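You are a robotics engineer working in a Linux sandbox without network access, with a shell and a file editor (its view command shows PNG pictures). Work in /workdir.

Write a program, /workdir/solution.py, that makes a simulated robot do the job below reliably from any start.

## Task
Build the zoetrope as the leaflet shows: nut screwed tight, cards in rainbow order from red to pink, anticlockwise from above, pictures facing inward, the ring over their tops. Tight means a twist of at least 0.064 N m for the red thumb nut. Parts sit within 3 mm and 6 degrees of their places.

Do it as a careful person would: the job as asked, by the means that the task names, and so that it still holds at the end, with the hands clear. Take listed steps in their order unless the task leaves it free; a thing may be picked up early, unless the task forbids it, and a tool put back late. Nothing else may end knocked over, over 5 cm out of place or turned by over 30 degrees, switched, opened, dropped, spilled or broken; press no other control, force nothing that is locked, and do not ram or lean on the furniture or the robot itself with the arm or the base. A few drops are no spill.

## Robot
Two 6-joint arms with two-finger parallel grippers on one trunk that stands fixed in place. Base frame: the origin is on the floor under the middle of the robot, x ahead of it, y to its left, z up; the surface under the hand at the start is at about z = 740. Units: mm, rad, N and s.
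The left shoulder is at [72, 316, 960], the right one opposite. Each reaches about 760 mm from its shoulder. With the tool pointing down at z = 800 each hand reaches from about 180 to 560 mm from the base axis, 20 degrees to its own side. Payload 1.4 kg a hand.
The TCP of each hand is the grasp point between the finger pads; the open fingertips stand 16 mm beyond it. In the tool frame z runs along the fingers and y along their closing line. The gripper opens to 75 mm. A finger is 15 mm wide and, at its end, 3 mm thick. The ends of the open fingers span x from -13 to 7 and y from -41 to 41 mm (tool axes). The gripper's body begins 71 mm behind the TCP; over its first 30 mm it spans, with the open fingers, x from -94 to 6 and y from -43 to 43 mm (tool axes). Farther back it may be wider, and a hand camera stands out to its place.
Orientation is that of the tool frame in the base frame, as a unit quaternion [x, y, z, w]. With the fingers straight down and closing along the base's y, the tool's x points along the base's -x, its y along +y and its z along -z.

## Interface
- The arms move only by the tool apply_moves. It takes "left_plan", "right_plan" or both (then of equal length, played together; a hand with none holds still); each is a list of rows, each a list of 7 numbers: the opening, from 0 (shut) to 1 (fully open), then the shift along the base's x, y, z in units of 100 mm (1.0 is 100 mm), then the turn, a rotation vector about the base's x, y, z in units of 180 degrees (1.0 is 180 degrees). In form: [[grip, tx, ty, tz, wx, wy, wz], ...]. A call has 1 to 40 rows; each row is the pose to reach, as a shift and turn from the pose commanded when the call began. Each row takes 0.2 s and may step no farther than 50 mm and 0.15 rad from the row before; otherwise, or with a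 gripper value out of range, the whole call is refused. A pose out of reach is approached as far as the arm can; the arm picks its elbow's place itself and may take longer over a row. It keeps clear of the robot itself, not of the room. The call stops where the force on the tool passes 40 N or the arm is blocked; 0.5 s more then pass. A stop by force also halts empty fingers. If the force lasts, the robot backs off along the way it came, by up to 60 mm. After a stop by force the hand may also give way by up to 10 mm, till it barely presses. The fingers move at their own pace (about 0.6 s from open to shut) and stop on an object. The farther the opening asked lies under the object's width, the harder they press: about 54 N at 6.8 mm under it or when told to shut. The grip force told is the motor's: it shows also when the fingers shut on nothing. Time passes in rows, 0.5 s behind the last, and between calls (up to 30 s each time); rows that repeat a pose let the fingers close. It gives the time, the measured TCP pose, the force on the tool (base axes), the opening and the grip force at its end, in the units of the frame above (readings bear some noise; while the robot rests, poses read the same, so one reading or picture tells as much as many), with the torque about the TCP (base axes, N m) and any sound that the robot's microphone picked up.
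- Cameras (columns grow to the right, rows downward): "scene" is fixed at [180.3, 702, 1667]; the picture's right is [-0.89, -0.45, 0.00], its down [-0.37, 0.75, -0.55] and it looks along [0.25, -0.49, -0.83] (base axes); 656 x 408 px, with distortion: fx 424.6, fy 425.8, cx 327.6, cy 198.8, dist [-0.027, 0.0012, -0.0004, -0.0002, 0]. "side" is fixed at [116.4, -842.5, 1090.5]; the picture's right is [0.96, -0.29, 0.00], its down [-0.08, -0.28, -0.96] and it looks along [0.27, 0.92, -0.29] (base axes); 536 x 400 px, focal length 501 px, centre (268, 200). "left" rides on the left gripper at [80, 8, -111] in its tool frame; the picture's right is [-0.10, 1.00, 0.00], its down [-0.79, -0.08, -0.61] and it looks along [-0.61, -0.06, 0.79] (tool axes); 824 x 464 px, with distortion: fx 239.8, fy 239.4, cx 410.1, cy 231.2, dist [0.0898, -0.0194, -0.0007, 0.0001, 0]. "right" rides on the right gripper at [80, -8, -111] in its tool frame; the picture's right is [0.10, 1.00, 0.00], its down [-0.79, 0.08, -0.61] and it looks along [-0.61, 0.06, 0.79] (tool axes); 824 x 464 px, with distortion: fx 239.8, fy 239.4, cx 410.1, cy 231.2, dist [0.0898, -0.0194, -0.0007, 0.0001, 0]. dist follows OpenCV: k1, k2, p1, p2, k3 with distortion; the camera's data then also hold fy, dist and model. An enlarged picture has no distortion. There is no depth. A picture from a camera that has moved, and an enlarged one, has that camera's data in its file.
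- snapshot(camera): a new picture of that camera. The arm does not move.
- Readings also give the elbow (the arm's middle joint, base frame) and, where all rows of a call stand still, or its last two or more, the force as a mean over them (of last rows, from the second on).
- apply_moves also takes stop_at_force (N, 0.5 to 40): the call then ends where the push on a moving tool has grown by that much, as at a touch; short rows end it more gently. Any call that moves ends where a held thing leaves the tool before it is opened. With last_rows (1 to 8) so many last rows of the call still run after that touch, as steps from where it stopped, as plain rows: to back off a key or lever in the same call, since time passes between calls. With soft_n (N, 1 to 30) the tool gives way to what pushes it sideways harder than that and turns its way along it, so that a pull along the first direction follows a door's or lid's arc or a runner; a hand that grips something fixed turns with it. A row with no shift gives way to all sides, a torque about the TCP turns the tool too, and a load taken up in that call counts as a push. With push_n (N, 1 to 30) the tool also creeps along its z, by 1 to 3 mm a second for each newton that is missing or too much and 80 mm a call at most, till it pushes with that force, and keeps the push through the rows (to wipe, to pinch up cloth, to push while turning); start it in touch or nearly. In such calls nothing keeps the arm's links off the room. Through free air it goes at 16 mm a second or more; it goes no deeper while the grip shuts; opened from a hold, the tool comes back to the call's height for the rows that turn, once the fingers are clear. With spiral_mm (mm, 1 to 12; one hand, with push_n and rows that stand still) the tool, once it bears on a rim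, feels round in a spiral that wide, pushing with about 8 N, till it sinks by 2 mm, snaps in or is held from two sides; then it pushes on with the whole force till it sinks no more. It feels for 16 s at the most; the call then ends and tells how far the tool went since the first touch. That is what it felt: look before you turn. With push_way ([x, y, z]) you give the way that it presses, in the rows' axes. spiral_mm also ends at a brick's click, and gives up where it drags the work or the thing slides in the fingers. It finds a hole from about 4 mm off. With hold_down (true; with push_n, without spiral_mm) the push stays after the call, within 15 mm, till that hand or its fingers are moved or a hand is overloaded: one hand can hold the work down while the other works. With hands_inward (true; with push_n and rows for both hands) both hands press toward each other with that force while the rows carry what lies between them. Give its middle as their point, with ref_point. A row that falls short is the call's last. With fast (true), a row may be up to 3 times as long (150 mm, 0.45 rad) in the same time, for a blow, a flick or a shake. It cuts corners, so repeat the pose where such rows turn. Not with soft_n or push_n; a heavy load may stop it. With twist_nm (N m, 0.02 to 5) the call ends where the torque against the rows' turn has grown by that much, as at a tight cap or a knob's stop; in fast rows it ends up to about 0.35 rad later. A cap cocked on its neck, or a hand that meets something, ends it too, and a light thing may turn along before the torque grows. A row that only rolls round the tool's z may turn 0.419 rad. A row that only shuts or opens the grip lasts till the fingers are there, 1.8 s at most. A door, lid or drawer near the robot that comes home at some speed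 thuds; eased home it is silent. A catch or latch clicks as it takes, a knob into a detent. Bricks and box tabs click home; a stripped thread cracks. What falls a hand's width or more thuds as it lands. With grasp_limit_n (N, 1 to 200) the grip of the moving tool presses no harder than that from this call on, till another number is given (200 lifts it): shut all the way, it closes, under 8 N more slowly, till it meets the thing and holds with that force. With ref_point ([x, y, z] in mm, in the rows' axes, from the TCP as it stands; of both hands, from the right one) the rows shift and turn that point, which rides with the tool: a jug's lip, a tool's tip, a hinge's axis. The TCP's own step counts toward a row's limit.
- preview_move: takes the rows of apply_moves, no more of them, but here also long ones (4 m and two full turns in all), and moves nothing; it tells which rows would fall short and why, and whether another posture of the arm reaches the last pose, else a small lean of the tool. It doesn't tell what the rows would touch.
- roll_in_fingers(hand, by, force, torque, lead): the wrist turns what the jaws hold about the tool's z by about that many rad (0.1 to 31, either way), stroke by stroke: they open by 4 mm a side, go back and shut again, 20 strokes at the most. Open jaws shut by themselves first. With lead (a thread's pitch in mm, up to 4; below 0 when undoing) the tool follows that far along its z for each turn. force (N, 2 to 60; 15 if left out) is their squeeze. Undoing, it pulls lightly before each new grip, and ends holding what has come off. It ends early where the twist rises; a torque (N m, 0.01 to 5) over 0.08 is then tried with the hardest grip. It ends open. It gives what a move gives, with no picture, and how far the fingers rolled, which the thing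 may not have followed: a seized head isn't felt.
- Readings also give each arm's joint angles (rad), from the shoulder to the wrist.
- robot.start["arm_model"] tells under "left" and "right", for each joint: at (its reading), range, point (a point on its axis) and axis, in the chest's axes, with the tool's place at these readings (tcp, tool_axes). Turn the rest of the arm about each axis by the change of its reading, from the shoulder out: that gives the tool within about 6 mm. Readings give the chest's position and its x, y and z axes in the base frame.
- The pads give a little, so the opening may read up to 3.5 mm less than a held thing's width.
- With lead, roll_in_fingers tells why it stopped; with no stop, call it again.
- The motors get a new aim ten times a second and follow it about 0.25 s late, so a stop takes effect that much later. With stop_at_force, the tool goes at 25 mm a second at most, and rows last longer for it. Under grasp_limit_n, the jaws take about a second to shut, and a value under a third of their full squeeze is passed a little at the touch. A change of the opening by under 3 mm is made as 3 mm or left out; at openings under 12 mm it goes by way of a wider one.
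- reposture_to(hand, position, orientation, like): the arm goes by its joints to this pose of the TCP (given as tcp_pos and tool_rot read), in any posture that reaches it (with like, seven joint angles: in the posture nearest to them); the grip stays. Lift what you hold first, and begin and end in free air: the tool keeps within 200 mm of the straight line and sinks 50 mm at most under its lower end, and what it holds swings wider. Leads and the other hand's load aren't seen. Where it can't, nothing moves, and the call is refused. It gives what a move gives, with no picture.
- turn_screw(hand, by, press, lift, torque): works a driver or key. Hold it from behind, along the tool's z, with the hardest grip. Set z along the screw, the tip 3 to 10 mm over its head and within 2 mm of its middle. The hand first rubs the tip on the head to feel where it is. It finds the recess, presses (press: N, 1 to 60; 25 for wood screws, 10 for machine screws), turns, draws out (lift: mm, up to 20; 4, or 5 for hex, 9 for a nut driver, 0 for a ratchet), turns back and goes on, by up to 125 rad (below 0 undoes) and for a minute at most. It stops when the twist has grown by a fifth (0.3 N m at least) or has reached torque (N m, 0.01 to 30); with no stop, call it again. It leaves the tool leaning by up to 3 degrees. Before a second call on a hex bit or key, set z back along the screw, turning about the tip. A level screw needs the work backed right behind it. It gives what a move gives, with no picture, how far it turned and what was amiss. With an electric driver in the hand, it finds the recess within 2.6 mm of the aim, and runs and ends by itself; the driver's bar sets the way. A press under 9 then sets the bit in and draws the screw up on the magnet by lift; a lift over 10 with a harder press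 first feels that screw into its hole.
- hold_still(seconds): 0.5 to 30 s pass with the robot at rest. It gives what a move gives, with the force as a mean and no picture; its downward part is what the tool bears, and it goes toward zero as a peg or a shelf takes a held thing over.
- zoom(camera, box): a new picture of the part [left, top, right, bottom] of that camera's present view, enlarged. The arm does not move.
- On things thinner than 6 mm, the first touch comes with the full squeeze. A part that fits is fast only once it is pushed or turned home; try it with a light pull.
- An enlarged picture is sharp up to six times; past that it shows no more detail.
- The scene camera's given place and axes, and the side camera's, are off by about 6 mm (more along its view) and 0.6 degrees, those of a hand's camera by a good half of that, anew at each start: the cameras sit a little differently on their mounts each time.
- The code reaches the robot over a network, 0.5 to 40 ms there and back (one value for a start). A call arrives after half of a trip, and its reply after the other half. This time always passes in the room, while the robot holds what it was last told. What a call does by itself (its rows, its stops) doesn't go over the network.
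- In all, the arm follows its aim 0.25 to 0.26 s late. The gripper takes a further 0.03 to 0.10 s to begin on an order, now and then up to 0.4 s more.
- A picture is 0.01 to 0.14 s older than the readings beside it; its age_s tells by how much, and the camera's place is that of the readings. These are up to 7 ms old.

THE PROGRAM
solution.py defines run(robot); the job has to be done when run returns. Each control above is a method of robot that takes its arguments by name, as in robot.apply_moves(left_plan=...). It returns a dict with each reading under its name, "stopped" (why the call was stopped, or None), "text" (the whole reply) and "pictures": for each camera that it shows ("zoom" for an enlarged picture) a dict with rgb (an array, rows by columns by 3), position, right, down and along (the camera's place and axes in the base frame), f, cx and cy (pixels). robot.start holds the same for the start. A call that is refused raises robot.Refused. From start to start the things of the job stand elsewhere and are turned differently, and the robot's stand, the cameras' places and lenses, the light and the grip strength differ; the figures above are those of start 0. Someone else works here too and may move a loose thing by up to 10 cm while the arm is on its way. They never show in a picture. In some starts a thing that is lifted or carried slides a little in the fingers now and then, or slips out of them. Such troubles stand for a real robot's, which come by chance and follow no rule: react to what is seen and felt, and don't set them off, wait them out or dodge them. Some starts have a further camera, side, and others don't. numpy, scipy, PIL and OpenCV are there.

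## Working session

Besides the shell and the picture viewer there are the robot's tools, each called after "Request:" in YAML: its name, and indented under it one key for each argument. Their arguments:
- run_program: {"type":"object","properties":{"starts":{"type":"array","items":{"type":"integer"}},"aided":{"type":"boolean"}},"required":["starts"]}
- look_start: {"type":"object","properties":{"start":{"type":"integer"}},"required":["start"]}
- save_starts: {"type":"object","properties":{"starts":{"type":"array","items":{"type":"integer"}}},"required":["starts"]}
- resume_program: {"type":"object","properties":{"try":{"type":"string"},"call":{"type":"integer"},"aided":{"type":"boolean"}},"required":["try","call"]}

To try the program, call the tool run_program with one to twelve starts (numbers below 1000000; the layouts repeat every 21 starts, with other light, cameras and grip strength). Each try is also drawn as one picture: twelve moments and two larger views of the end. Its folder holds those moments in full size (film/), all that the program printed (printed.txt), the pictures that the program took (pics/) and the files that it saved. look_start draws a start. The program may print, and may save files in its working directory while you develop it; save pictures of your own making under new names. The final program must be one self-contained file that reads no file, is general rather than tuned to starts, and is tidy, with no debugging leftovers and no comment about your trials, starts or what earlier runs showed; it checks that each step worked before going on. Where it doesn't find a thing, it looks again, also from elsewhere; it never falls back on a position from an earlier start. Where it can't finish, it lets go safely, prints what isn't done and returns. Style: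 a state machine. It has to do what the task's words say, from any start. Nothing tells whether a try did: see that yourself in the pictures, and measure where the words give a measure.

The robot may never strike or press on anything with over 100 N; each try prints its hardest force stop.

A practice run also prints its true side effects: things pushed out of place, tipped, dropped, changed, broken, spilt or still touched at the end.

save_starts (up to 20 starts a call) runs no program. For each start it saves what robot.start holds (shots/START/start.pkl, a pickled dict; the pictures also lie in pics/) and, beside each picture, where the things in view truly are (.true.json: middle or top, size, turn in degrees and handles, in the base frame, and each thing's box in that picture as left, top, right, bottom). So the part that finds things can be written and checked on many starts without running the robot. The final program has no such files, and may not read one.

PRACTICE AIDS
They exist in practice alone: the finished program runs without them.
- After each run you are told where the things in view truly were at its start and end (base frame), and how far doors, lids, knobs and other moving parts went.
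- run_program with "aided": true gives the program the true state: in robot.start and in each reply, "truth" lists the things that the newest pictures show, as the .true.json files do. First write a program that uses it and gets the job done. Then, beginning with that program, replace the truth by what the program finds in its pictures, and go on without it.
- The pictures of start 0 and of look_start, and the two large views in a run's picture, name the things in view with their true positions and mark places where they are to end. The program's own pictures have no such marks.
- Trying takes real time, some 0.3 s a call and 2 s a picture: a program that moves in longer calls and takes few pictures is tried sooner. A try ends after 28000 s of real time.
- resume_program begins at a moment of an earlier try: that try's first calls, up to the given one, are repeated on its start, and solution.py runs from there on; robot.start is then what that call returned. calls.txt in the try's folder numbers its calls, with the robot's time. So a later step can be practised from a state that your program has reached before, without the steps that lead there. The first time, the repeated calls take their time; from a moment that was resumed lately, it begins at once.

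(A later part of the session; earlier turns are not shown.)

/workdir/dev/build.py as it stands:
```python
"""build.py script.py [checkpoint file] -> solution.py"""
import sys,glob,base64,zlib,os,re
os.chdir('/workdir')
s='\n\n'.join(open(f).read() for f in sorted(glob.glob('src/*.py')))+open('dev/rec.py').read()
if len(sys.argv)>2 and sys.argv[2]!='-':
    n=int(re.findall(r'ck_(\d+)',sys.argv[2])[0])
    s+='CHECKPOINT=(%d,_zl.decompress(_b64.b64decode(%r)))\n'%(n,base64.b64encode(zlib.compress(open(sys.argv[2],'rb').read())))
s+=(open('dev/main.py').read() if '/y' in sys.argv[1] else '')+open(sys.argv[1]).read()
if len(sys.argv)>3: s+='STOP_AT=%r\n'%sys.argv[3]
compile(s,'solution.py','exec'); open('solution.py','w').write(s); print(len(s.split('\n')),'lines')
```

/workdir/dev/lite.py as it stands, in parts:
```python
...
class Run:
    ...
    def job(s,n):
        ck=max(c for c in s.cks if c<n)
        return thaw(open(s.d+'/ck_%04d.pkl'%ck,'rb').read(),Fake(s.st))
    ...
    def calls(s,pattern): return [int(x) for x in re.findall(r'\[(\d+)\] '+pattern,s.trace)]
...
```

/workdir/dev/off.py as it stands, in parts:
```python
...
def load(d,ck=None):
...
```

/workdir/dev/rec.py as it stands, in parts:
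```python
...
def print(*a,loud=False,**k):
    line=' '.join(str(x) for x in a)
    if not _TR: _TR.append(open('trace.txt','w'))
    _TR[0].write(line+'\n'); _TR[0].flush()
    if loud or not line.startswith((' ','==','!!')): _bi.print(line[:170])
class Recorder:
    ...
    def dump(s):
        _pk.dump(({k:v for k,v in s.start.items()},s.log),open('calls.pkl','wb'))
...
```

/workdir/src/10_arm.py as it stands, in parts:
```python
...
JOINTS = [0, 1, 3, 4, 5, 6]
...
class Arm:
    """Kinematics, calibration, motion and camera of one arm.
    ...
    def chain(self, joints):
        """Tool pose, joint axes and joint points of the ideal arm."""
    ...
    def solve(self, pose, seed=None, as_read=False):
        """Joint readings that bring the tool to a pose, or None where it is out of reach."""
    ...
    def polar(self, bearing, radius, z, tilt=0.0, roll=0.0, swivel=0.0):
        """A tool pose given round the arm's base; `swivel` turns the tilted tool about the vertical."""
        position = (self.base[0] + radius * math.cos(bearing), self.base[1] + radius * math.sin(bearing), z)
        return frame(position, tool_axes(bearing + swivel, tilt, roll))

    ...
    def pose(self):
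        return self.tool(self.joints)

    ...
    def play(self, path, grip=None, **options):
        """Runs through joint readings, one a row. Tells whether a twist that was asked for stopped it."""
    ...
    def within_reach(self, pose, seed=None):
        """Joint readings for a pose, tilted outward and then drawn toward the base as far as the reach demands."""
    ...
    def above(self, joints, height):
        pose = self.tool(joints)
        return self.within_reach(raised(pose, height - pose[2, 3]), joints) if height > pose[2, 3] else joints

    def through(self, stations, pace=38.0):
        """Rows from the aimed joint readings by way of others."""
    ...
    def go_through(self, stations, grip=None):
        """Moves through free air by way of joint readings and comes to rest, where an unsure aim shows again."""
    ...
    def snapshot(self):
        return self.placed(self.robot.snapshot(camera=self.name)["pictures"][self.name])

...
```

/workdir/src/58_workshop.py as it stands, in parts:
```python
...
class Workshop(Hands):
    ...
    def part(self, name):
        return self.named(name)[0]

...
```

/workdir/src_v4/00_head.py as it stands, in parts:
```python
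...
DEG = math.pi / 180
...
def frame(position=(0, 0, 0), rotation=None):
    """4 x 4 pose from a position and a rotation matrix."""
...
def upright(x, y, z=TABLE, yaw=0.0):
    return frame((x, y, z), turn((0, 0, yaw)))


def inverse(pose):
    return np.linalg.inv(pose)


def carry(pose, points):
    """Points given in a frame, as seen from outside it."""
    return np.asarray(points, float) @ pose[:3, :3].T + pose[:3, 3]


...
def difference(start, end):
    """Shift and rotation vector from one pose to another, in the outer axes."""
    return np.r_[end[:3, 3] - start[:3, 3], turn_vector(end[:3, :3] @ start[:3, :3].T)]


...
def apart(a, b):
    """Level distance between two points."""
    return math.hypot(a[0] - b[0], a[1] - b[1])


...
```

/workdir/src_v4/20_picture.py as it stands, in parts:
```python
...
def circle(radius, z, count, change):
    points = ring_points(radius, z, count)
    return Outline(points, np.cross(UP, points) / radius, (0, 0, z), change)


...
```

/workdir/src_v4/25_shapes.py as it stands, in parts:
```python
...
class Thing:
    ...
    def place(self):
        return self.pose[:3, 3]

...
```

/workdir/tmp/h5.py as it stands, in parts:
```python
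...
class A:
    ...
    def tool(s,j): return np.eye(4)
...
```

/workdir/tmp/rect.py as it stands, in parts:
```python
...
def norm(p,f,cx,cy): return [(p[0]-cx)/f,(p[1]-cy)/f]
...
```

```bash
cd /workdir && python3 - <<'EOF'
import pickle,numpy as np,cv2
out=pickle.load(open('/workdir/tmp/j2.pkl','rb'))
v=np.array([o[2:] for o in out])
im=np.full((700,1000,3),255,np.uint8)
for r in v:
    x,y=int((r[3]-10)*11),int(700-(r[4]-62)*22)
    e=-r[10]
    cv2.circle(im,(x,y),2 if e<1.2 else 5,(0,0,255) if e>1.5 else (0,160,255) if e>1.2 else (120,120,120),-1)
for q3 in range(20,100,10): cv2.putText(im,str(q3),(int((q3-10)*11)-10,690),0,0.5,(0,0,0))
for q4 in range(65,95,5): cv2.putText(im,str(q4),(0,int(700-(q4-62)*22)+5),0,0.5,(0,0,0))
cv2.imwrite('tmp/m.png',im)
EOF
ls dev; sed -n 1,40p dev/y1.py
```

```text
base.py
build.py
calls.py
common.py
e1.py
e10.py
e11.py
e12.py
e13.py
e14.py
e15.py
e16.py
e17.py
e18.py
e19.py
e2.py
e20.py
e21.py
e3.py
e4.py
e5.py
e6.py
e7.py
e8.py
e9.py
ed.py
fake.py
kin.py
kin_core.py
lite.py
main.py
models.py
off.py
plot.py
ps.py
rec.py
sheet.py
tr.sh
vis.py
x1.py
x2.py
x3.py
y1.py
STOP_AT='place_stand'
def EXPERIMENT(job,robot):
    shop=job.shop
    rack=max(shop.named('rack'),key=lambda r:r.place[0]); home=rack.pose.copy()
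    co=Hands.close_on
    def close_on(s,g,*a):
        r=co(s,g,*a); robot.snapshot(camera='scene'); g.arm.snapshot(); print('  closed: lag',difference(g.arm.aimed,g.arm.pose)); return r
    Hands.close_on=close_on
    for card in [c for c in shop.waiting_cards() if c in rack.group]:
        try:
            gs=shop.card_grasps(card); g=min(gs,key=lambda g:-abs(g.hold[2,2]))
            shop.pick(g); g.arm.snapshot()
            print('  lifted: lag',difference(g.arm.aimed,g.arm.pose),'hold',difference(g.hold,g.arm.hold))
            shop.travel(g.arm,g.arm.polar(-40*DEG,350,960)); g.arm.load=None; shop.things.remove(card); g.arm.set_grip(30)
            shop.find_again(rack); dd=difference(home,rack.pose); print('rack moved',dd[:3],dd[5]/DEG)
        except Trouble as t:
            print('trouble',t); job.withdraw()
```

View /workdir/tmp/m.png

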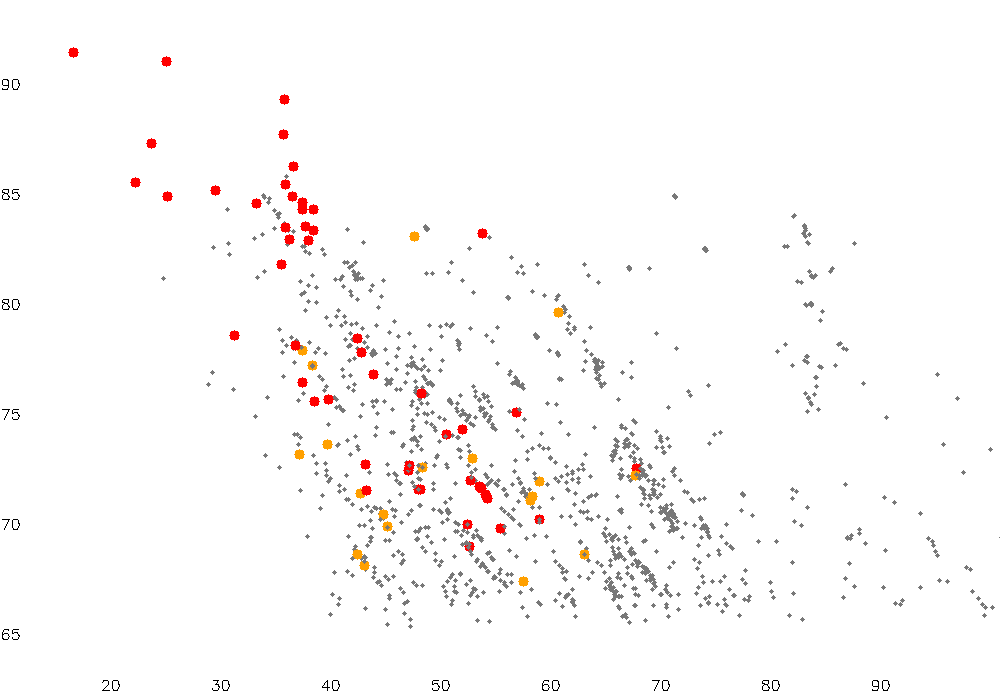

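```bash
cd /workdir && cat > dev/x4.py <<'EOF'

def run(robot):
    robot=Recorder(robot); arm=Arm(robot,'right'); left=Arm(robot,'left')
    left.go_through([left.above(left.aim, 990), left.within_reach(left.polar(45 * DEG, 300, 990))])
    def go(q,tag=''):
        q=np.array(q,float)*DEG
        try: arm.play(arm.through([q])+[q]*4)
        except Trouble as t: print('trouble',t)
        r=robot.log[-1][2]
        print('q',q/DEG,'err',(arm.joints-q)/DEG,'pos',r['right_tcp_pos'],'F',r['right_wrist_force'],'T',r['right_ft_torque'],tag)
    try:
        go([43.45,50,50,75,90,53])
        go([43.45,56.71,33.35,84.57,90,53]); robot.snapshot(camera='scene')
        go([43.45,50,50,75,90,53])
        go([10,56.71,33.35,84.57,90,53])
        go([10,56.71,33.35,84.57,90,0])
        go([10,46.71,33.35,84.57,90,53])
        go([10,36.71,33.35,84.57,90,53])
        go([10,36.71,50,84.57,90,53])
        for q3 in (45,40,35,30,25,20): go([10,90-q3,q3,84.5,90,53])
        for q4 in (80,75,70,65,60): go([10,60,22,q4,90,53])
        for q4 in (70,75,80,85): go([10,60,30,q4,90,53])
    finally: robot.dump()
EOF
python3 dev/build.py dev/x4.py
```

```text
2670 lines
```

Request:
run_program:
  starts: [59]

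```text
start 59: the program ran to its end; ended at 50 s after 25 calls; force stops 7, the hardest at 40 N; side effects: none; picture: runs/043_start59/film.png
truly, at the start (base frame, mm): spindle stand middle [518.0, 119.0, 797.0], turned -153.0 degrees; brass collar middle [447.0, -5.0, 746.0], turned 65.0 degrees; brass collar middle [649.0, 140.0, 746.0], turned 12.0 degrees; slotted turntable middle [614.0, -61.0, 760.0], turned -90.0 degrees; red picture card middle [451.0, 383.0, 788.0], turned 97.0 degrees; orange picture card middle [665.0, 433.0, 788.0], turned 116.0 degrees; yellow picture card middle [436.0, 514.0, 788.0], turned 97.0 degrees; green picture card middle [608.0, 552.0, 788.0], turned 116.0 degrees; teal picture card middle [693.0, 373.0, 788.0], turned 116.0 degrees; blue picture card middle [428.0, 580.0, 788.0], turned 97.0 degrees; purple picture card middle [636.0, 492.0, 788.0], turned 116.0 degrees; pink picture card middle [443.0, 449.0, 788.0], turned 97.0 degrees; black rim ring middle [536.0, -299.0, 748.0], turned 36.0 degrees; red thumb nut middle [385.0, 22.0, 747.0], turned -151.0 degrees; card rack middle [441.0, 482.0, 749.0], turned -83.0 degrees
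truly, at the end (base frame, mm): spindle stand middle [518.0, 119.0, 797.0], turned -153.0 degrees; brass collar middle [447.0, -5.0, 746.0], turned 65.0 degrees; brass collar middle [649.0, 140.0, 746.0], turned 12.0 degrees; slotted turntable middle [614.0, -61.0, 760.0], turned -90.0 degrees; red picture card middle [451.0, 383.0, 788.0], turned 97.0 degrees; orange picture card middle [665.0, 433.0, 788.0], turned 116.0 degrees; yellow picture card middle [436.0, 514.0, 788.0], turned 97.0 degrees; green picture card middle [608.0, 552.0, 788.0], turned 116.0 degrees; teal picture card middle [693.0, 373.0, 788.0], turned 116.0 degrees; blue picture card middle [428.0, 580.0, 788.0], turned 97.0 degrees; purple picture card middle [636.0, 492.0, 788.0], turned 116.0 degrees; pink picture card middle [443.0, 449.0, 788.0], turned 97.0 degrees; black rim ring middle [536.0, -299.0, 748.0], turned 36.0 degrees; red thumb nut middle [385.0, 22.0, 747.0], turned -151.0 degrees; card rack middle [441.0, 482.0, 749.0], turned -83.0 degrees; leaflet middle [860.0, 45.0, 873.0], turned -93.0 degrees
06] pos [596.1, -170.1, 887.7] F [8.2, 1.2, 0.2] T [0.02, -0.07, -0.02] 
trouble the right arm was stopped: stopped in row 3 (right hand): the force on the tool passed its limit at 40 N (the readings are from after the stop); the commanded pos
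q [10.  70.  20.  84.5 90.  53. ] err [  0.11  -5.08   8.84 -14.86   0.23   0.1 ] pos [596.3, -169.4, 877.7] F [5.9, 0.4, 0.2] T [-0.02, -0.03, 0.03] 
trouble the right arm was stopped: stopped in row 3 (right hand): the force on the tool passed its limit at 40 N (the readings are from after the stop); the commanded pos
q [10. 60. 22. 80. 90. 53.] err [  0.18   3.83   7.26 -10.59   0.11   0.11] pos [597.1, -168.3, 885.9] F [7.9, 1.2, 1.0] T [-0.05, -0.05, 0.02] 
trouble the right arm was stopped: stopped in row 5 (right hand): the force on the tool passed its limit at 40 N (the readings are from after the stop); the commanded pos
q [10. 60. 22. 75. 90. 53.] err [ 0.08  0.73  5.71 -2.96  0.12  0.14] pos [594.5, -169.7, 920.3] F [2.9, 0.5, -1.9] T [0.01, 0.08, -0.01] 
trouble the right arm was stopped: stopped in row 2 (right hand): the force on the tool passed its limit at 40 N (the readings are from after the stop); the commanded pos
q [10. 60. 22. 70. 90. 53.] err [0.13 0.71 5.34 2.09 0.05 0.14] pos [595.2, -168.9, 922.4] F [9.9, 1.8, 0.9] T [-0.02, 0.07, -0.03] 
trouble the right arm was stopped: stopped in row 3 (right hand): the force on the tool passed its limit at 40 N (the readings are from after the stop); the commanded pos
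q [10. 60. 22. 65. 90. 53.] err [ 0.17 -0.01  6.97  5.4   0.12  0.1 ] pos [597.7, -168.3, 922.2] F [7.4, 2.1, 2.2] T [-0.07, 0.05, -0.01] 
trouble the right arm was stopped: stopped in row 4 (right hand): the force on the tool passed its limit at 40 N (the readings are from after the stop); the commanded pos
q [10. 60. 22. 60. 90. 53.] err [-0.13 -0.2   5.51  2.95  0.    0.07] pos [631.7, -165.0, 942.4] F [-0.9, 0.4, -4.9] T [-0.01, 0.07, -0.03] 
q [10. 60. 30. 70. 90. 53.] err [ 0.13 -2.33  3.47 -1.92  0.09  0.17] pos [595.2, -169.0, 922.2] F [7.2, 0.6, 1.8] T [0.01, 0.09, -0.03] 
q [10. 60. 30. 75. 90. 53.] err [ 0.09 -2.69  4.25 -2.61  0.02  0.11] pos [575.5, -172.7, 917.6] F [7.3, 1.3, 1.1] T [0.0, 0.03, 0.0] 
q [10. 60. 30. 80. 90. 53.] err [ 0.18 -2.84  4.04 -3.34  0.22  0.22] pos [558.7, -175.4, 917.4] F [-5.3, -1.5, -1.4] T [0.0, -0.08, 0.02] 
q [10. 60. 30. 85. 90. 53.] err [ 0.1  -3.27  5.24 -7.99  0.04  0.12] pos [553.7, -176.6, 915.4] F [5.6, 0.9, -1.5] T [0.11, -0.61, -0.01]
```

```bash
cd /workdir && cut -c1-230 runs/043_start59/trace.txt; ls runs/043_start59/pics
```

```text
q [43.45 50.   50.   75.   90.   53.  ] err [-0.05 -0.23  0.47 -0.36 -0.12 -0.07] pos [376.0, 47.4, 904.3] F [-4.4, -4.4, -0.2] T [-0.01, -0.04, 0.02] 
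q [43.45 56.71 33.35 84.57 90.   53.  ] err [-0.05  0.96 -1.84 -4.97 -0.2  -0.14] pos [404.6, 74.7, 923.9] F [-6.1, -5.4, -4.3] T [0.55, -0.6, 0.03] 
q [43.45 50.   50.   75.   90.   53.  ] err [-0.01 -0.05  0.28 -0.02 -0.13  0.09] pos [375.1, 47.2, 903.8] F [5.9, 4.2, 1.1] T [0.02, 0.01, -0.03] 
q [10.   56.71 33.35 84.57 90.   53.  ] err [-0.08 -0.51  0.81 -8.02 -0.06  0.03] pos [559.7, -176.9, 925.3] F [-9.4, -2.2, -5.5] T [0.13, -1.02, 0.01] 
q [10.   56.71 33.35 84.57 90.    0.  ] err [ 0.1   0.   -0.13 -7.66 -0.05  0.51] pos [549.7, -212.4, 921.1] F [-8.0, -1.5, -5.5] T [0.17, -1.07, -0.05] 
q [10.   46.71 33.35 84.57 90.   53.  ] err [-0.05  0.22 -0.23 -6.89 -0.25 -0.45] pos [556.3, -176.9, 1009.3] F [3.0, 0.4, -1.0] T [0.13, -0.91, -0.02] 
q [10.   36.71 33.35 84.57 90.   53.  ] err [-0.1   1.91 -3.41 -6.05 -0.16  0.02] pos [545.7, -179.2, 1095.6] F [0.6, 0.6, -4.0] T [0.17, -1.03, 0.01] 
q [10.   36.71 50.   84.57 90.   53.  ] err [-0.06 -0.59  0.83 -2.25 -0.15  0.08] pos [483.2, -189.8, 1005.2] F [1.2, 0.6, 0.6] T [0.04, -0.24, -0.01] 
q [10.  45.  45.  84.5 90.  53. ] err [-0.09 -0.25  0.15 -3.73 -0.08  0.  ] pos [510.6, -185.5, 966.5] F [-6.4, -0.8, -4.5] T [0.09, -0.46, 0.01] 
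q [10.  50.  40.  84.5 90.  53. ] err [-0.08  0.05 -0.11 -5.11 -0.06  0.06] pos [532.5, -181.6, 948.7] F [-9.5, -2.6, -4.6] T [0.09, -0.73, 0.0] 
q [10.  55.  35.  84.5 90.  53. ] err [ 0.04 -0.67  1.03 -6.71 -0.   -0.01] pos [549.5, -177.8, 931.8] F [-9.5, -1.7, -5.6] T [0.15, -0.81, 0.0] 
q [10.  60.  30.  84.5 90.  53. ] err [ 0.   -0.83  1.6  -8.98  0.05 -0.  ] pos [569.7, -174.7, 912.2] F [-10.5, -1.6, -5.4] T [0.18, -1.08, 0.02] 
   [call 15] STOPPED stopped in row 7 (right hand): the force on the tool passed its limit at 40 N (the readings are from after the stop); the commanded pose is now the measured one
trouble the right arm was stopped: stopped in row 7 (right hand): the force on the tool passed its limit at 40 N (the readings are from after the stop); the commanded pose is now the measured one
q [10.  65.  25.  84.5 90.  53. ] err [  0.03  -0.86   3.18 -13.99   0.16   0.06] pos [596.1, -170.1, 887.7] F [8.2, 1.2, 0.2] T [0.02, -0.07, -0.02] 
   [call 16] STOPPED stopped in row 3 (right hand): the force on the tool passed its limit at 40 N (the readings are from after the stop); the commanded pose is now the measured one
trouble the right arm was stopped: stopped in row 3 (right hand): the force on the tool passed its limit at 40 N (the readings are from after the stop); the commanded pose is now the measured one
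q [10.  70.  20.  84.5 90.  53. ] err [  0.11  -5.08   8.84 -14.86   0.23   0.1 ] pos [596.3, -169.4, 877.7] F [5.9, 0.4, 0.2] T [-0.02, -0.03, 0.03] 
   [call 17] STOPPED stopped in row 3 (right hand): the force on the tool passed its limit at 40 N (the readings are from after the stop); the commanded pose is now the measured one
trouble the right arm was stopped: stopped in row 3 (right hand): the force on the tool passed its limit at 40 N (the readings are from after the stop); the commanded pose is now the measured one
q [10. 60. 22. 80. 90. 53.] err [  0.18   3.83   7.26 -10.59   0.11   0.11] pos [597.1, -168.3, 885.9] F [7.9, 1.2, 1.0] T [-0.05, -0.05, 0.02] 
   [call 18] STOPPED stopped in row 5 (right hand): the force on the tool passed its limit at 40 N (the readings are from after the stop); the commanded pose is now the measured one
trouble the right arm was stopped: stopped in row 5 (right hand): the force on the tool passed its limit at 40 N (the readings are from after the stop); the commanded pose is now the measured one
q [10. 60. 22. 75. 90. 53.] err [ 0.08  0.73  5.71 -2.96  0.12  0.14] pos [594.5, -169.7, 920.3] F [2.9, 0.5, -1.9] T [0.01, 0.08, -0.01] 
   [call 19] STOPPED stopped in row 2 (right hand): the force on the tool passed its limit at 40 N (the readings are from after the stop); the commanded pose is now the measured one
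trouble the right arm was stopped: stopped in row 2 (right hand): the force on the tool passed its limit at 40 N (the readings are from after the stop); the commanded pose is now the measured one
q [10. 60. 22. 70. 90. 53.] err [0.13 0.71 5.34 2.09 0.05 0.14] pos [595.2, -168.9, 922.4] F [9.9, 1.8, 0.9] T [-0.02, 0.07, -0.03] 
   [call 20] STOPPED stopped in row 3 (right hand): the force on the tool passed its limit at 40 N (the readings are from after the stop); the commanded pose is now the measured one
trouble the right arm was stopped: stopped in row 3 (right hand): the force on the tool passed its limit at 40 N (the readings are from after the stop); the commanded pose is now the measured one
q [10. 60. 22. 65. 90. 53.] err [ 0.17 -0.01  6.97  5.4   0.12  0.1 ] pos [597.7, -168.3, 922.2] F [7.4, 2.1, 2.2] T [-0.07, 0.05, -0.01] 
   [call 21] STOPPED stopped in row 4 (right hand): the force on the tool passed its limit at 40 N (the readings are from after the stop); the commanded pose is now the measured one
trouble the right arm was stopped: stopped in row 4 (right hand): the force on the tool passed its limit at 40 N (the readings are from after the stop); the commanded pose is now the measured one
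q [10. 60. 22. 60. 90. 53.] err [-0.13 -0.2   5.51  2.95  0.    0.07] pos [631.7, -165.0, 942.4] F [-0.9, 0.4, -4.9] T [-0.01, 0.07, -0.03] 
q [10. 60. 30. 70. 90. 53.] err [ 0.13 -2.33  3.47 -1.92  0.09  0.17] pos [595.2, -169.0, 922.2] F [7.2, 0.6, 1.8] T [0.01, 0.09, -0.03] 
q [10. 60. 30. 75. 90. 53.] err [ 0.09 -2.69  4.25 -2.61  0.02  0.11] pos [575.5, -172.7, 917.6] F [7.3, 1.3, 1.1] T [0.0, 0.03, 0.0] 
q [10. 60. 30. 80. 90. 53.] err [ 0.18 -2.84  4.04 -3.34  0.22  0.22] pos [558.7, -175.4, 917.4] F [-5.3, -1.5, -1.4] T [0.0, -0.08, 0.02] 
q [10. 60. 30. 85. 90. 53.] err [ 0.1  -3.27  5.24 -7.99  0.04  0.12] pos [553.7, -176.6, 915.4] F [5.6, 0.9, -1.5] T [0.11, -0.61, -0.01] 
000_left.json
000_left.png
000_right.json
000_right.png
000_scene.json
000_scene.png
000_side.json
000_side.png
005_scene.json
005_scene.png
```

```bash
cd /workdir && python3 -c "
import cv2
a=cv2.imread('runs/043_start59/pics/005_scene.png'); cv2.imwrite('tmp/m.png',cv2.resize(a,None,fx=2,fy=2,interpolation=cv2.INTER_CUBIC))"
```

```text
(no output)
```

View /workdir/tmp/m.png

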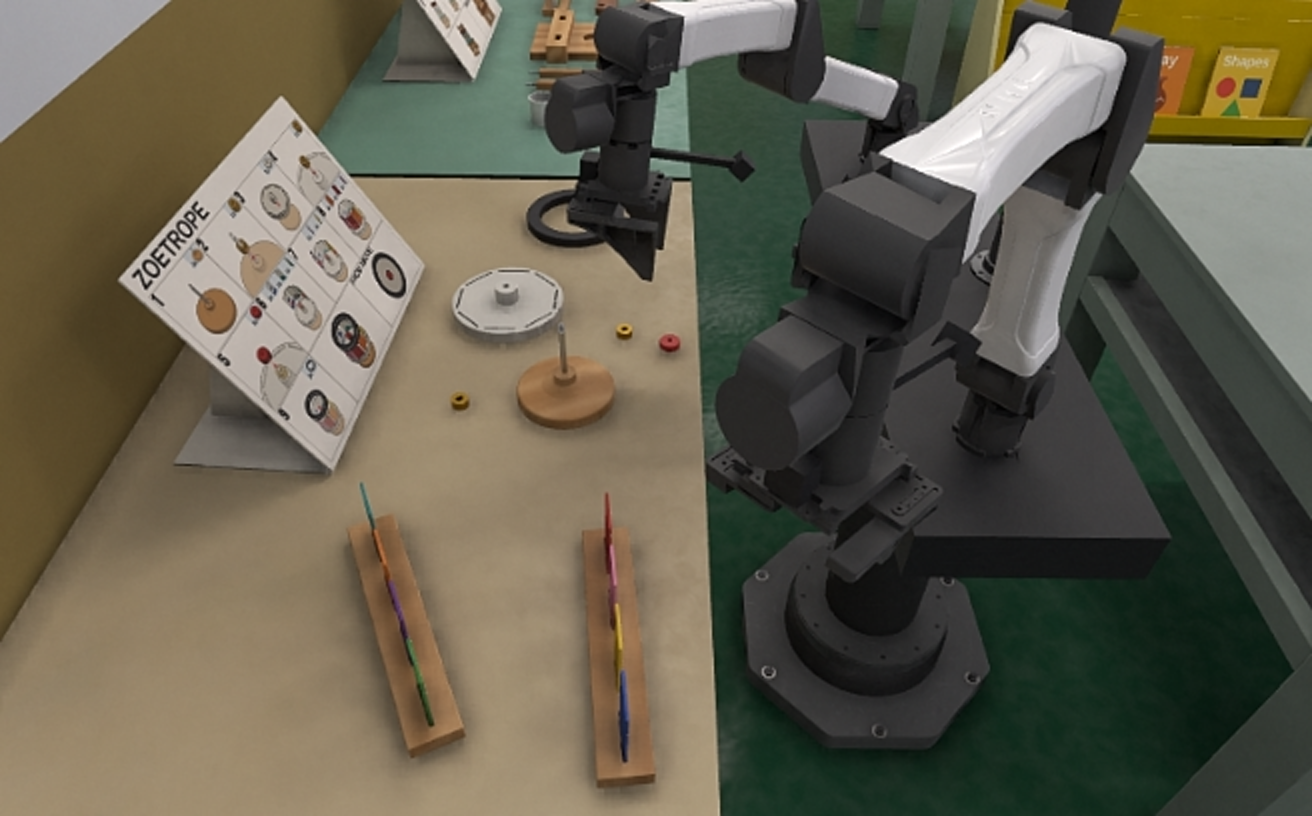

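View /workdir/runs/043_start59/film.png

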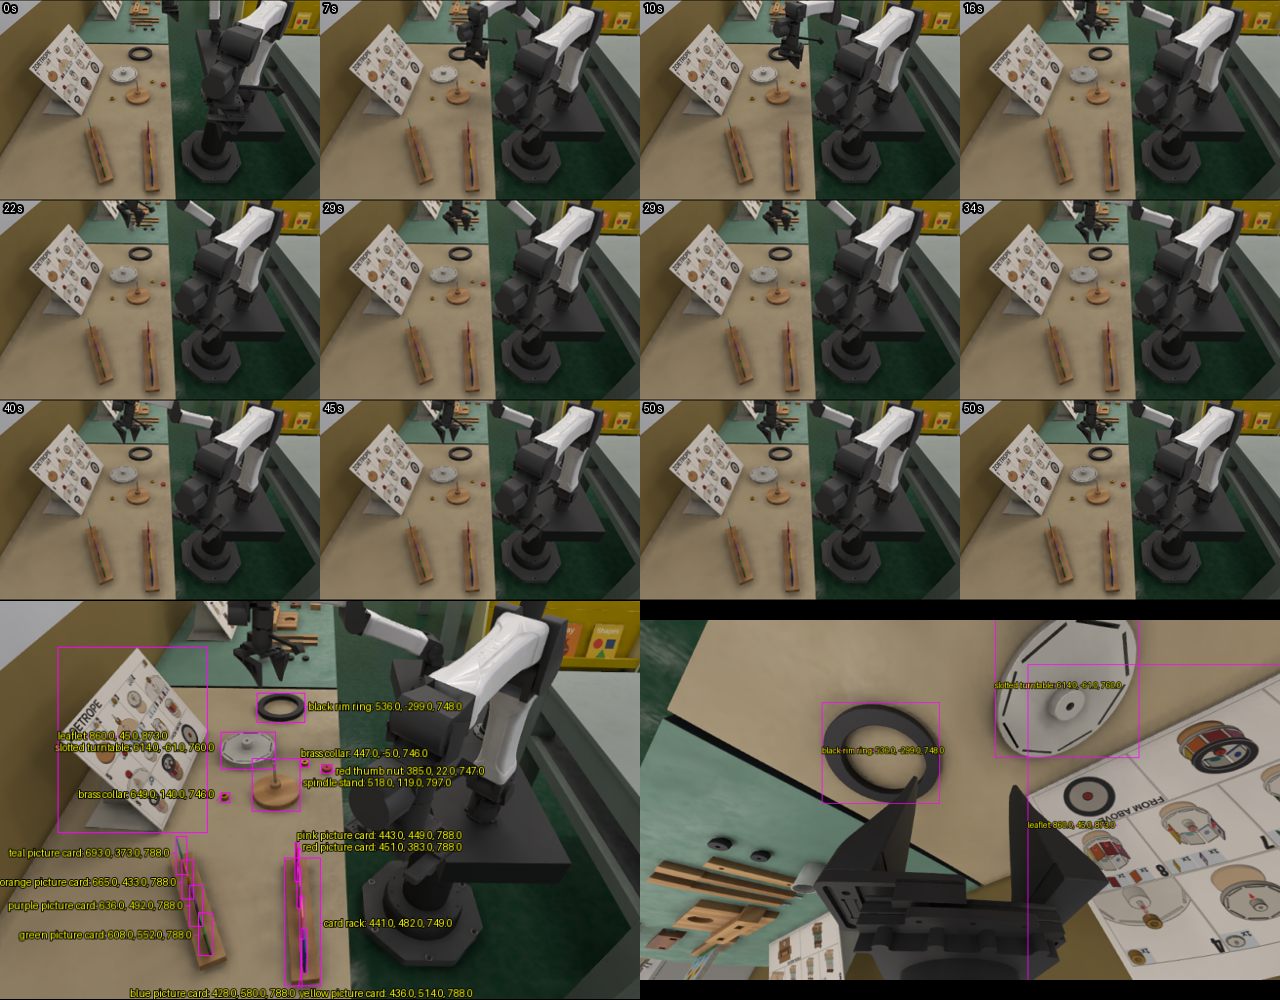

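```bash
cd /workdir && cat dev/off.py | head -60; ls runs/042_start59 | head -8; cat > tmp/j3.py <<'EOF'
import sys; sys.path.insert(0,'/workdir/dev')
from lite import *
R=Run('042_start59'); job=R.job(R.cks[0]+1); shop=job.shop; arm=shop.arms[1]
true={'stand':(518,119),'turntable':(614,-61),'ring':(536,-299),'nut':(385,22)}
A=np.array([shop.part(k).place[:2] for k in true]); B=np.array(list(true.values()),float)
a,b=A-A.mean(0),B-B.mean(0); yaw=math.atan2((a[:,0]*b[:,1]-a[:,1]*b[:,0]).sum(),(a*b).sum())
G=upright(*B.mean(0),0,yaw)@frame((*-A.mean(0),0)); print('gauge',yaw/DEG,B.mean(0)-A.mean(0),np.abs(carry(G,np.c_[A,[0]*4])[:,:2]-B).max())
print('faults',arm.faults[:6]/DEG,arm.faults[6:9],arm.faults[9:18]/DEG,arm.faults[18:])
st,log=pickle.load(open('runs/043_start59/calls.pkl','rb'))
for n,kw,r in log:
    if n=='apply_moves' and 'right_plan' in kw:
        q=np.array(r['right_joint angles'])[JOINTS]; pose=G@arm.tool(q); ideal,ax,pv=arm.chain(q)
        qt=arm.solve(pose,q,as_read=True)
        print('read',q/DEG,'true',qt/DEG,'res %.1f'%np.linalg.norm(difference(arm.chain(qt)[0],pose)[:3]),'d',difference(ideal,pose)[:3],difference(ideal,pose)[3:]/DEG,'elbow',np.array(r['right_elbow'])-pv[2],'T',r['right_ft_torque'][1])
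print(pv)
EOF
python3 tmp/j3.py | cut -c1-260
```

```text
"""offline harness: loads src and a recorded run"""
import sys,glob,pickle,os,json,time,numpy as np,cv2
sys.path.insert(0,'/workdir/dev')
from kin import layout
for _f in sorted(glob.glob('/workdir/src/*.py')):
    exec(compile(open(_f).read(),_f,'exec'),globals())
np.set_printoptions(precision=2,suppress=True,linewidth=170)
class Fake:
    def __init__(s,st): s.start=st
exec(open('/workdir/dev/rec.py').read()); del print
FILES={}
def load(d,ck=None):
    st,log=pickle.load(open(d+'/calls.pkl','rb'))
    r=Fake(st)
    if ck:
        global STATE
        STATE=thaw(open(ck,'rb').read(),r); B=getattr(STATE,'hands',STATE); arms={a.name:a for a in B.arms}; n0=int(ck.split('_')[-1][:-4])
    else: arms={n:Arm(r,n) for n in('left','right')}; n0=0
    pics={}; files=[f for f in sorted(glob.glob(d+'/pics/*.png'),key=lambda f:int(os.path.basename(f).split('_')[0])) if not os.path.basename(f).startswith('000_')]
    files=files[len(files)-sum(l[0] in('zoom','snapshot') for l in log):]
    for i,(name,kw,rep) in enumerate(log):
        if 'left_tcp_pos' in rep:
            for a in arms.values():
                if name not in('zoom','snapshot') : a.read(rep)
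        if name in('zoom','snapshot'): f=files.pop(0)
        if name in('zoom','snapshot'): FILES[i+1+n0]=f
        if name in('zoom','snapshot') and kw['camera'] in arms:
            key='zoom' if name=='zoom' else kw['camera']
            data=dict(rep['pictures'][key]); data['rgb']=cv2.imread(f)[...,::-1]
            p=arms[kw['camera']].placed(data); p.n=i+1+n0; p.zoom=name=='zoom'; pics[p.n]=p
    return arms,pics,log
def truth(s):
    out={}
    for t in layout(s%21): out.setdefault(t['name'],[]).append(t)
    return out
def overlay(p,items,scale=2,crop=None,gain=1.3,margin=0.015,reach=3,camera=None):
    """items: list of (pose, outlines)"""
    im=np.clip(p.image*gain,0,255).astype(np.uint8); im=cv2.resize(im,None,fx=scale,fy=scale,interpolation=cv2.INTER_CUBIC)
    allp=[]
    for pose,ol in items:
        ic=inverse(p.pose if camera is None else camera)@pose
        for o in ol(inverse(ic)[:3,3]):
            seen=carry(ic,o.points); px=p.pixels(seen)[p.shows(seen,margin)]; allp.append(px)
            for u in px: cv2.circle(im,tuple(((u+.5)*scale*16-8).round().astype(int)),20,(0,255,0),-1,cv2.LINE_AA,4)
        if reach:
            sg=Sighting.of_edges(p,ic,ol,reach,margin)
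            for u in sg.targets: cv2.circle(im,tuple(((u+.5)*scale*16-8).round().astype(int)),14,(255,0,255),-1,cv2.LINE_AA,4)
    if crop:
        px=np.vstack(allp)
        if len(px):
            lo=np.maximum(0,(px.min(0)-crop)*scale).astype(int); hi=((px.max(0)+crop)*scale).astype(int); im=im[lo[1]:hi[1],lo[0]:hi[0]]
    return im
def tile(ims,cols,path='/workdir/tmp/m.png',size=None):
    if size: ims=[cv2.resize(i,None,fx=min(size[0]/i.shape[1],size[1]/i.shape[0]),fy=min(size[0]/i.shape[1],size[1]/i.shape[0]),interpolation=cv2.INTER_AREA) for i in ims]
    h=max(i.shape[0] for i in ims); w=max(i.shape[1] for i in ims)
    ims=[np.pad(i,((0,h-i.shape[0]),(0,w-i.shape[1]),(0,0))) for i in ims]
    while len(ims)%cols: ims.append(ims[0]*0)
    cv2.imwrite(path,np.vstack([np.hstack(ims[i:i+cols]) for i in range(0,len(ims),cols)])[...,::-1])
def replay(d,ck):
    """job of a checkpoint, and the run's pictures located by its calibration"""
calls.pkl
calls.txt
ck_0041.pkl
ck_0060.pkl
ck_0104.pkl
ck_0106.pkl
ck_0172.pkl
ck_0173.pkl
gauge 1.9421017042360018 [ 5.1 13.8] 1.0439639000765055
faults [-1.77 -1.09  0.56  4.58 -0.73 -0.63] [ 9.66  1.56 -2.29] [-0.69 -0.53 -0.44  0.61  0.26  0.2  -0.2  -0.36  0.1 ] [ 1.33 -1.24 -0.38]
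read [43.37 49.62 50.82 74.43 89.78 52.83] true [41.62 55.66 41.12 83.7  89.93 50.72] res 0.0 d [  4.36 -17.18  -4.5 ] [-3.96  3.98  0.35] elbow [ 0.13  0.36 -0.11] T -0.04
read [43.37 57.58 31.68 79.53 89.9  52.88] true [41.71 57.38 34.88 82.08 89.89 50.81] res 14.4 d [  4.78 -16.7   -7.53] [-4.07  3.98  0.41] elbow [-0.68  0.53  0.3 ] T -0.6
read [43.37 50.02 50.19 75.   89.9  53.  ] true [41.62 56.18 40.23 84.41 90.06 50.9 ] res 0.0 d [  4.38 -17.15  -4.35] [-3.96  3.98  0.34] elbow [-0.53  0.45  0.6 ] T 0.01
read [ 9.91 56.49 33.58 76.89 90.01 53.  ] true [ 9.56 54.43 39.96 77.39 90.01 52.25] res 21.2 d [-1.93 -3.89 -4.24] [-1.04  5.12  0.44] elbow [ 0.3  -0.36  0.29] T -1.02
read [10.08 56.61 33.4  76.78 89.9   0.4 ] true [ 9.56 54.8  39.31 77.59 89.89 -0.58] res 21.5 d [-1.17 -5.56 -2.63] [-1.06  5.12  0.44] elbow [ 0.34 -0.12 -0.37] T -1.07
read [ 9.91 47.21 32.6  77.98 89.78 52.6 ] true [ 9.67 44.88 40.14 77.56 89.77 51.85] res 20.0 d [-1.66 -2.78 -7.81] [-1.16  5.08  0.53] elbow [ 0.39  0.38 -0.3 ] T -0.91
read [ 9.91 38.67 29.68 78.72 89.9  53.  ] true [ 9.81 36.01 38.45 77.53 89.91 52.21] res 18.5 d [ -0.65  -1.42 -11.62] [-1.32  5.    0.6 ] elbow [-0.47  0.33  0.03] T -1.03
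read [ 9.91 36.1  50.88 82.28 89.9  53.  ] true [ 9.69 43.12 39.39 91.8  89.93 52.35] res 0.0 d [-2.69 -2.56 -2.77] [-0.98  4.96  0.42] elbow [-0.08 -0.24 -0.18] T -0.24
read [ 9.91 44.92 44.98 80.9  90.01 53.  ] true [ 9.63 54.91 27.1  93.91 90.04 52.3 ] res 0.0 d [-2.35 -3.15 -2.26] [-0.97  5.02  0.4 ] elbow [-0.49  0.44 -0.  ] T -0.46
read [ 9.91 50.08 39.88 79.41 90.01 53.  ] true [  9.59  70.6    0.22 103.48  90.02  52.29] res 5.6 d [-2.16 -3.47 -3.  ] [-1.    5.07  0.42] elbow [-0.1  -0.12 -0.5 ] T -0.73
read [10.03 54.37 35.92 77.92 90.01 53.  ] true [  9.68  78.62 -11.48 105.99  90.01  52.25] res 18.6 d [-2.   -3.81 -3.63] [-1.03  5.1   0.43] elbow [-0.16  0.13  0.15] T -0.81
read [10.03 59.19 31.51 75.57 90.01 53.  ] true [  9.65  81.72 -12.53 101.89  90.    52.22] res 23.0 d [-1.83 -4.16 -4.65] [-1.06  5.14  0.45] elbow [-0.12  0.22 -0.21] T -1.08
read [10.03 64.29 27.79 70.82 90.13 53.  ] true [ 9.62 65.3  27.79 75.04 90.11 52.1 ] res 17.8 d [-1.67 -4.61 -6.4 ] [-1.12  5.2   0.48] elbow [ 0.23  0.18 -0.32] T -0.07
read [10.08 64.92 28.82 69.61 90.18 53.11] true [ 9.66 65.9  28.82 73.88 90.17 52.2 ] res 17.9 d [-1.73 -4.78 -6.26] [-1.12  5.21  0.48] elbow [-0.15 -0.29  0.3 ] T -0.03
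read [10.2  63.6  29.68 69.1  90.18 53.11] true [ 9.78 63.41 32.14 72.05 90.17 52.2 ] res 19.2 d [-1.73 -4.73 -6.71] [-1.14  5.21  0.49] elbow [-0.56 -0.43 -0.27] T -0.05
read [10.08 60.68 27.9  71.91 90.13 53.11] true [ 9.72 61.81 27.9  76.01 90.11 52.22] res 17.2 d [-1.57 -4.19 -7.36] [-1.16  5.19  0.5 ] elbow [-0.56  0.07 -0.17] T 0.08
read [10.08 60.62 27.62 72.02 90.13 53.11] true [ 9.72 61.76 27.62 76.12 90.11 52.22] res 17.2 d [-1.54 -4.16 -7.45] [-1.16  5.19  0.51] elbow [-0.53  0.2   0.5 ] T 0.07
read [10.08 59.82 29.28 70.19 90.13 53.11] true [ 9.72 58.95 33.4  72.14 90.1  52.22] res 19.7 d [-1.57 -4.18 -7.94] [-1.18  5.2   0.51] elbow [-0.42  0.52  0.19] T 0.05
read [ 9.91 59.87 27.22 63.08 90.13 53.11] true [ 9.57 61.13 27.22 67.16 90.06 52.12] res 16.9 d [ -0.71  -3.91 -12.13] [-1.31  5.26  0.58] elbow [ 0.42  0.23 -0.48] T 0.07
read [10.08 57.52 33.8  67.78 90.13 53.11] true [ 9.71 55.43 40.37 68.13 90.1  52.26] res 21.0 d [-1.76 -4.21 -8.06] [-1.18  5.2   0.52] elbow [-0.22  0.58  0.18] T 0.09
read [10.08 57.18 34.38 72.31 90.13 53.11] true [  9.71  80.38 -10.87  99.37  90.12  52.29] res 19.7 d [-1.94 -4.16 -5.8 ] [-1.1   5.16  0.47] elbow [-0.08 -0.17 -0.06] T 0.03
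read [10.08 57.01 34.38 76.38 90.13 53.23] true [ 9.72 56.74 37.11 78.96 90.13 52.44] res 18.8 d [-1.94 -4.06 -3.95] [-1.05  5.12  0.43] elbow [ 0.35 -0.2   0.38] T -0.08
read [10.08 56.89 34.89 77.18 90.01 53.11] true [  9.71  81.14 -12.67 105.26  90.01  52.37] res 20.4 d [-1.94 -4.06 -3.38] [-1.03  5.11  0.42] elbow [-0.37 -0.25 -0.16] T -0.61
[[  60.1  -300.1   919.1 ]
 [  79.78 -296.63  960.  ]
 [ 297.47 -257.85 1104.16]
 [ 540.44 -214.68 1156.57]
 [ 592.53 -205.41 1091.42]
 [ 560.99 -211.05 1049.27]]
```

```bash
cd /workdir && cat >> tmp/j3.py <<'EOF'
print()
p0=arm.chain(arm.zero)
for n,kw,r in log:
    if n=='apply_moves' and 'right_plan' in kw:
        q=np.array(r['right_joint angles'])[JOINTS]; ideal,ax,pv=arm.chain(q); pose=G@arm.tool(q)
        w=carry(pose@inverse(ideal),pv[3]); 
        def D(w):
            u=(w-arm.base)[:2]; rad=np.linalg.norm(u)-apart(pv[1],arm.base); return math.hypot(rad,w[2]-pv[1,2]),math.atan2(w[2]-pv[1,2],rad)/DEG
        print('read',q[:4]/DEG,'D read %.1f (%.1f) true %.1f (%.1f)'%(*D(pv[3]),*D(w)),'T %.2f'%np.linalg.norm(r['right_ft_torque']),'STOP' if r['stopped'] else '')
print(np.linalg.norm(pv[2]-pv[1]),np.linalg.norm(pv[3]-pv[2]),np.linalg.norm(pv[2]-pv[1])+np.linalg.norm(pv[3]-pv[2]))
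EOF
python3 tmp/j3.py | tail -26| cut -c1-260
```

```text
 [ 560.99 -211.05 1049.27]]

read [43.37 49.62 50.82 74.43] D read 489.5 (22.3) true 501.6 (21.0) T 0.05 
read [43.37 57.58 31.68 79.53] D read 510.0 (23.7) true 522.6 (22.3) T 0.81 
read [43.37 50.02 50.19 75.  ] D read 490.4 (22.2) true 502.5 (20.9) T 0.04 
read [ 9.91 56.49 33.58 76.89] D read 508.6 (23.8) true 525.6 (22.7) T 1.03 
read [10.08 56.61 33.4  76.78] D read 508.7 (23.8) true 526.2 (22.7) T 1.08 
read [ 9.91 47.21 32.6  77.98] D read 509.3 (33.6) true 524.3 (32.2) T 0.92 
read [ 9.91 38.67 29.68 78.72] D read 511.3 (43.6) true 523.8 (41.9) T 1.04 
read [ 9.91 36.1  50.88 82.28] D read 489.4 (35.8) true 503.4 (34.4) T 0.24 
read [ 9.91 44.92 44.98 80.9 ] D read 497.2 (29.8) true 512.8 (28.6) T 0.47 
read [ 9.91 50.08 39.88 79.41] D read 502.9 (27.2) true 519.2 (26.0) T 0.74 
read [10.03 54.37 35.92 77.92] D read 506.6 (24.8) true 523.5 (23.7) T 0.82 
read [10.03 59.19 31.51 75.57] D read 510.1 (22.1) true 527.5 (21.1) T 1.10 
read [10.03 64.29 27.79 70.82] D read 512.4 (18.9) true 530.5 (17.8) T 0.08 STOP
read [10.08 64.92 28.82 69.61] D read 511.8 (17.7) true 530.0 (16.7) T 0.05 STOP
read [10.2  63.6  29.68 69.1 ] D read 511.3 (18.6) true 529.3 (17.6) T 0.07 STOP
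read [10.08 60.68 27.9  71.91] D read 512.3 (22.4) true 529.8 (21.3) T 0.08 STOP
read [10.08 60.62 27.62 72.02] D read 512.5 (22.6) true 529.9 (21.5) T 0.08 STOP
read [10.08 59.82 29.28 70.19] D read 511.5 (22.6) true 528.9 (21.5) T 0.09 STOP
read [ 9.91 59.87 27.22 63.08] D read 512.7 (23.6) true 529.9 (22.3) T 0.08 STOP
read [10.08 57.52 33.8  67.78] D read 508.4 (22.7) true 525.5 (21.5) T 0.10 
read [10.08 57.18 34.38 72.31] D read 507.9 (22.8) true 525.1 (21.6) T 0.03 
read [10.08 57.01 34.38 76.38] D read 507.9 (22.9) true 525.1 (21.8) T 0.08 
read [10.08 56.89 34.89 77.18] D read 507.5 (22.8) true 524.7 (21.7) T 0.62 
263.96109561827484 252.27865545860197 516.2397510768768
```

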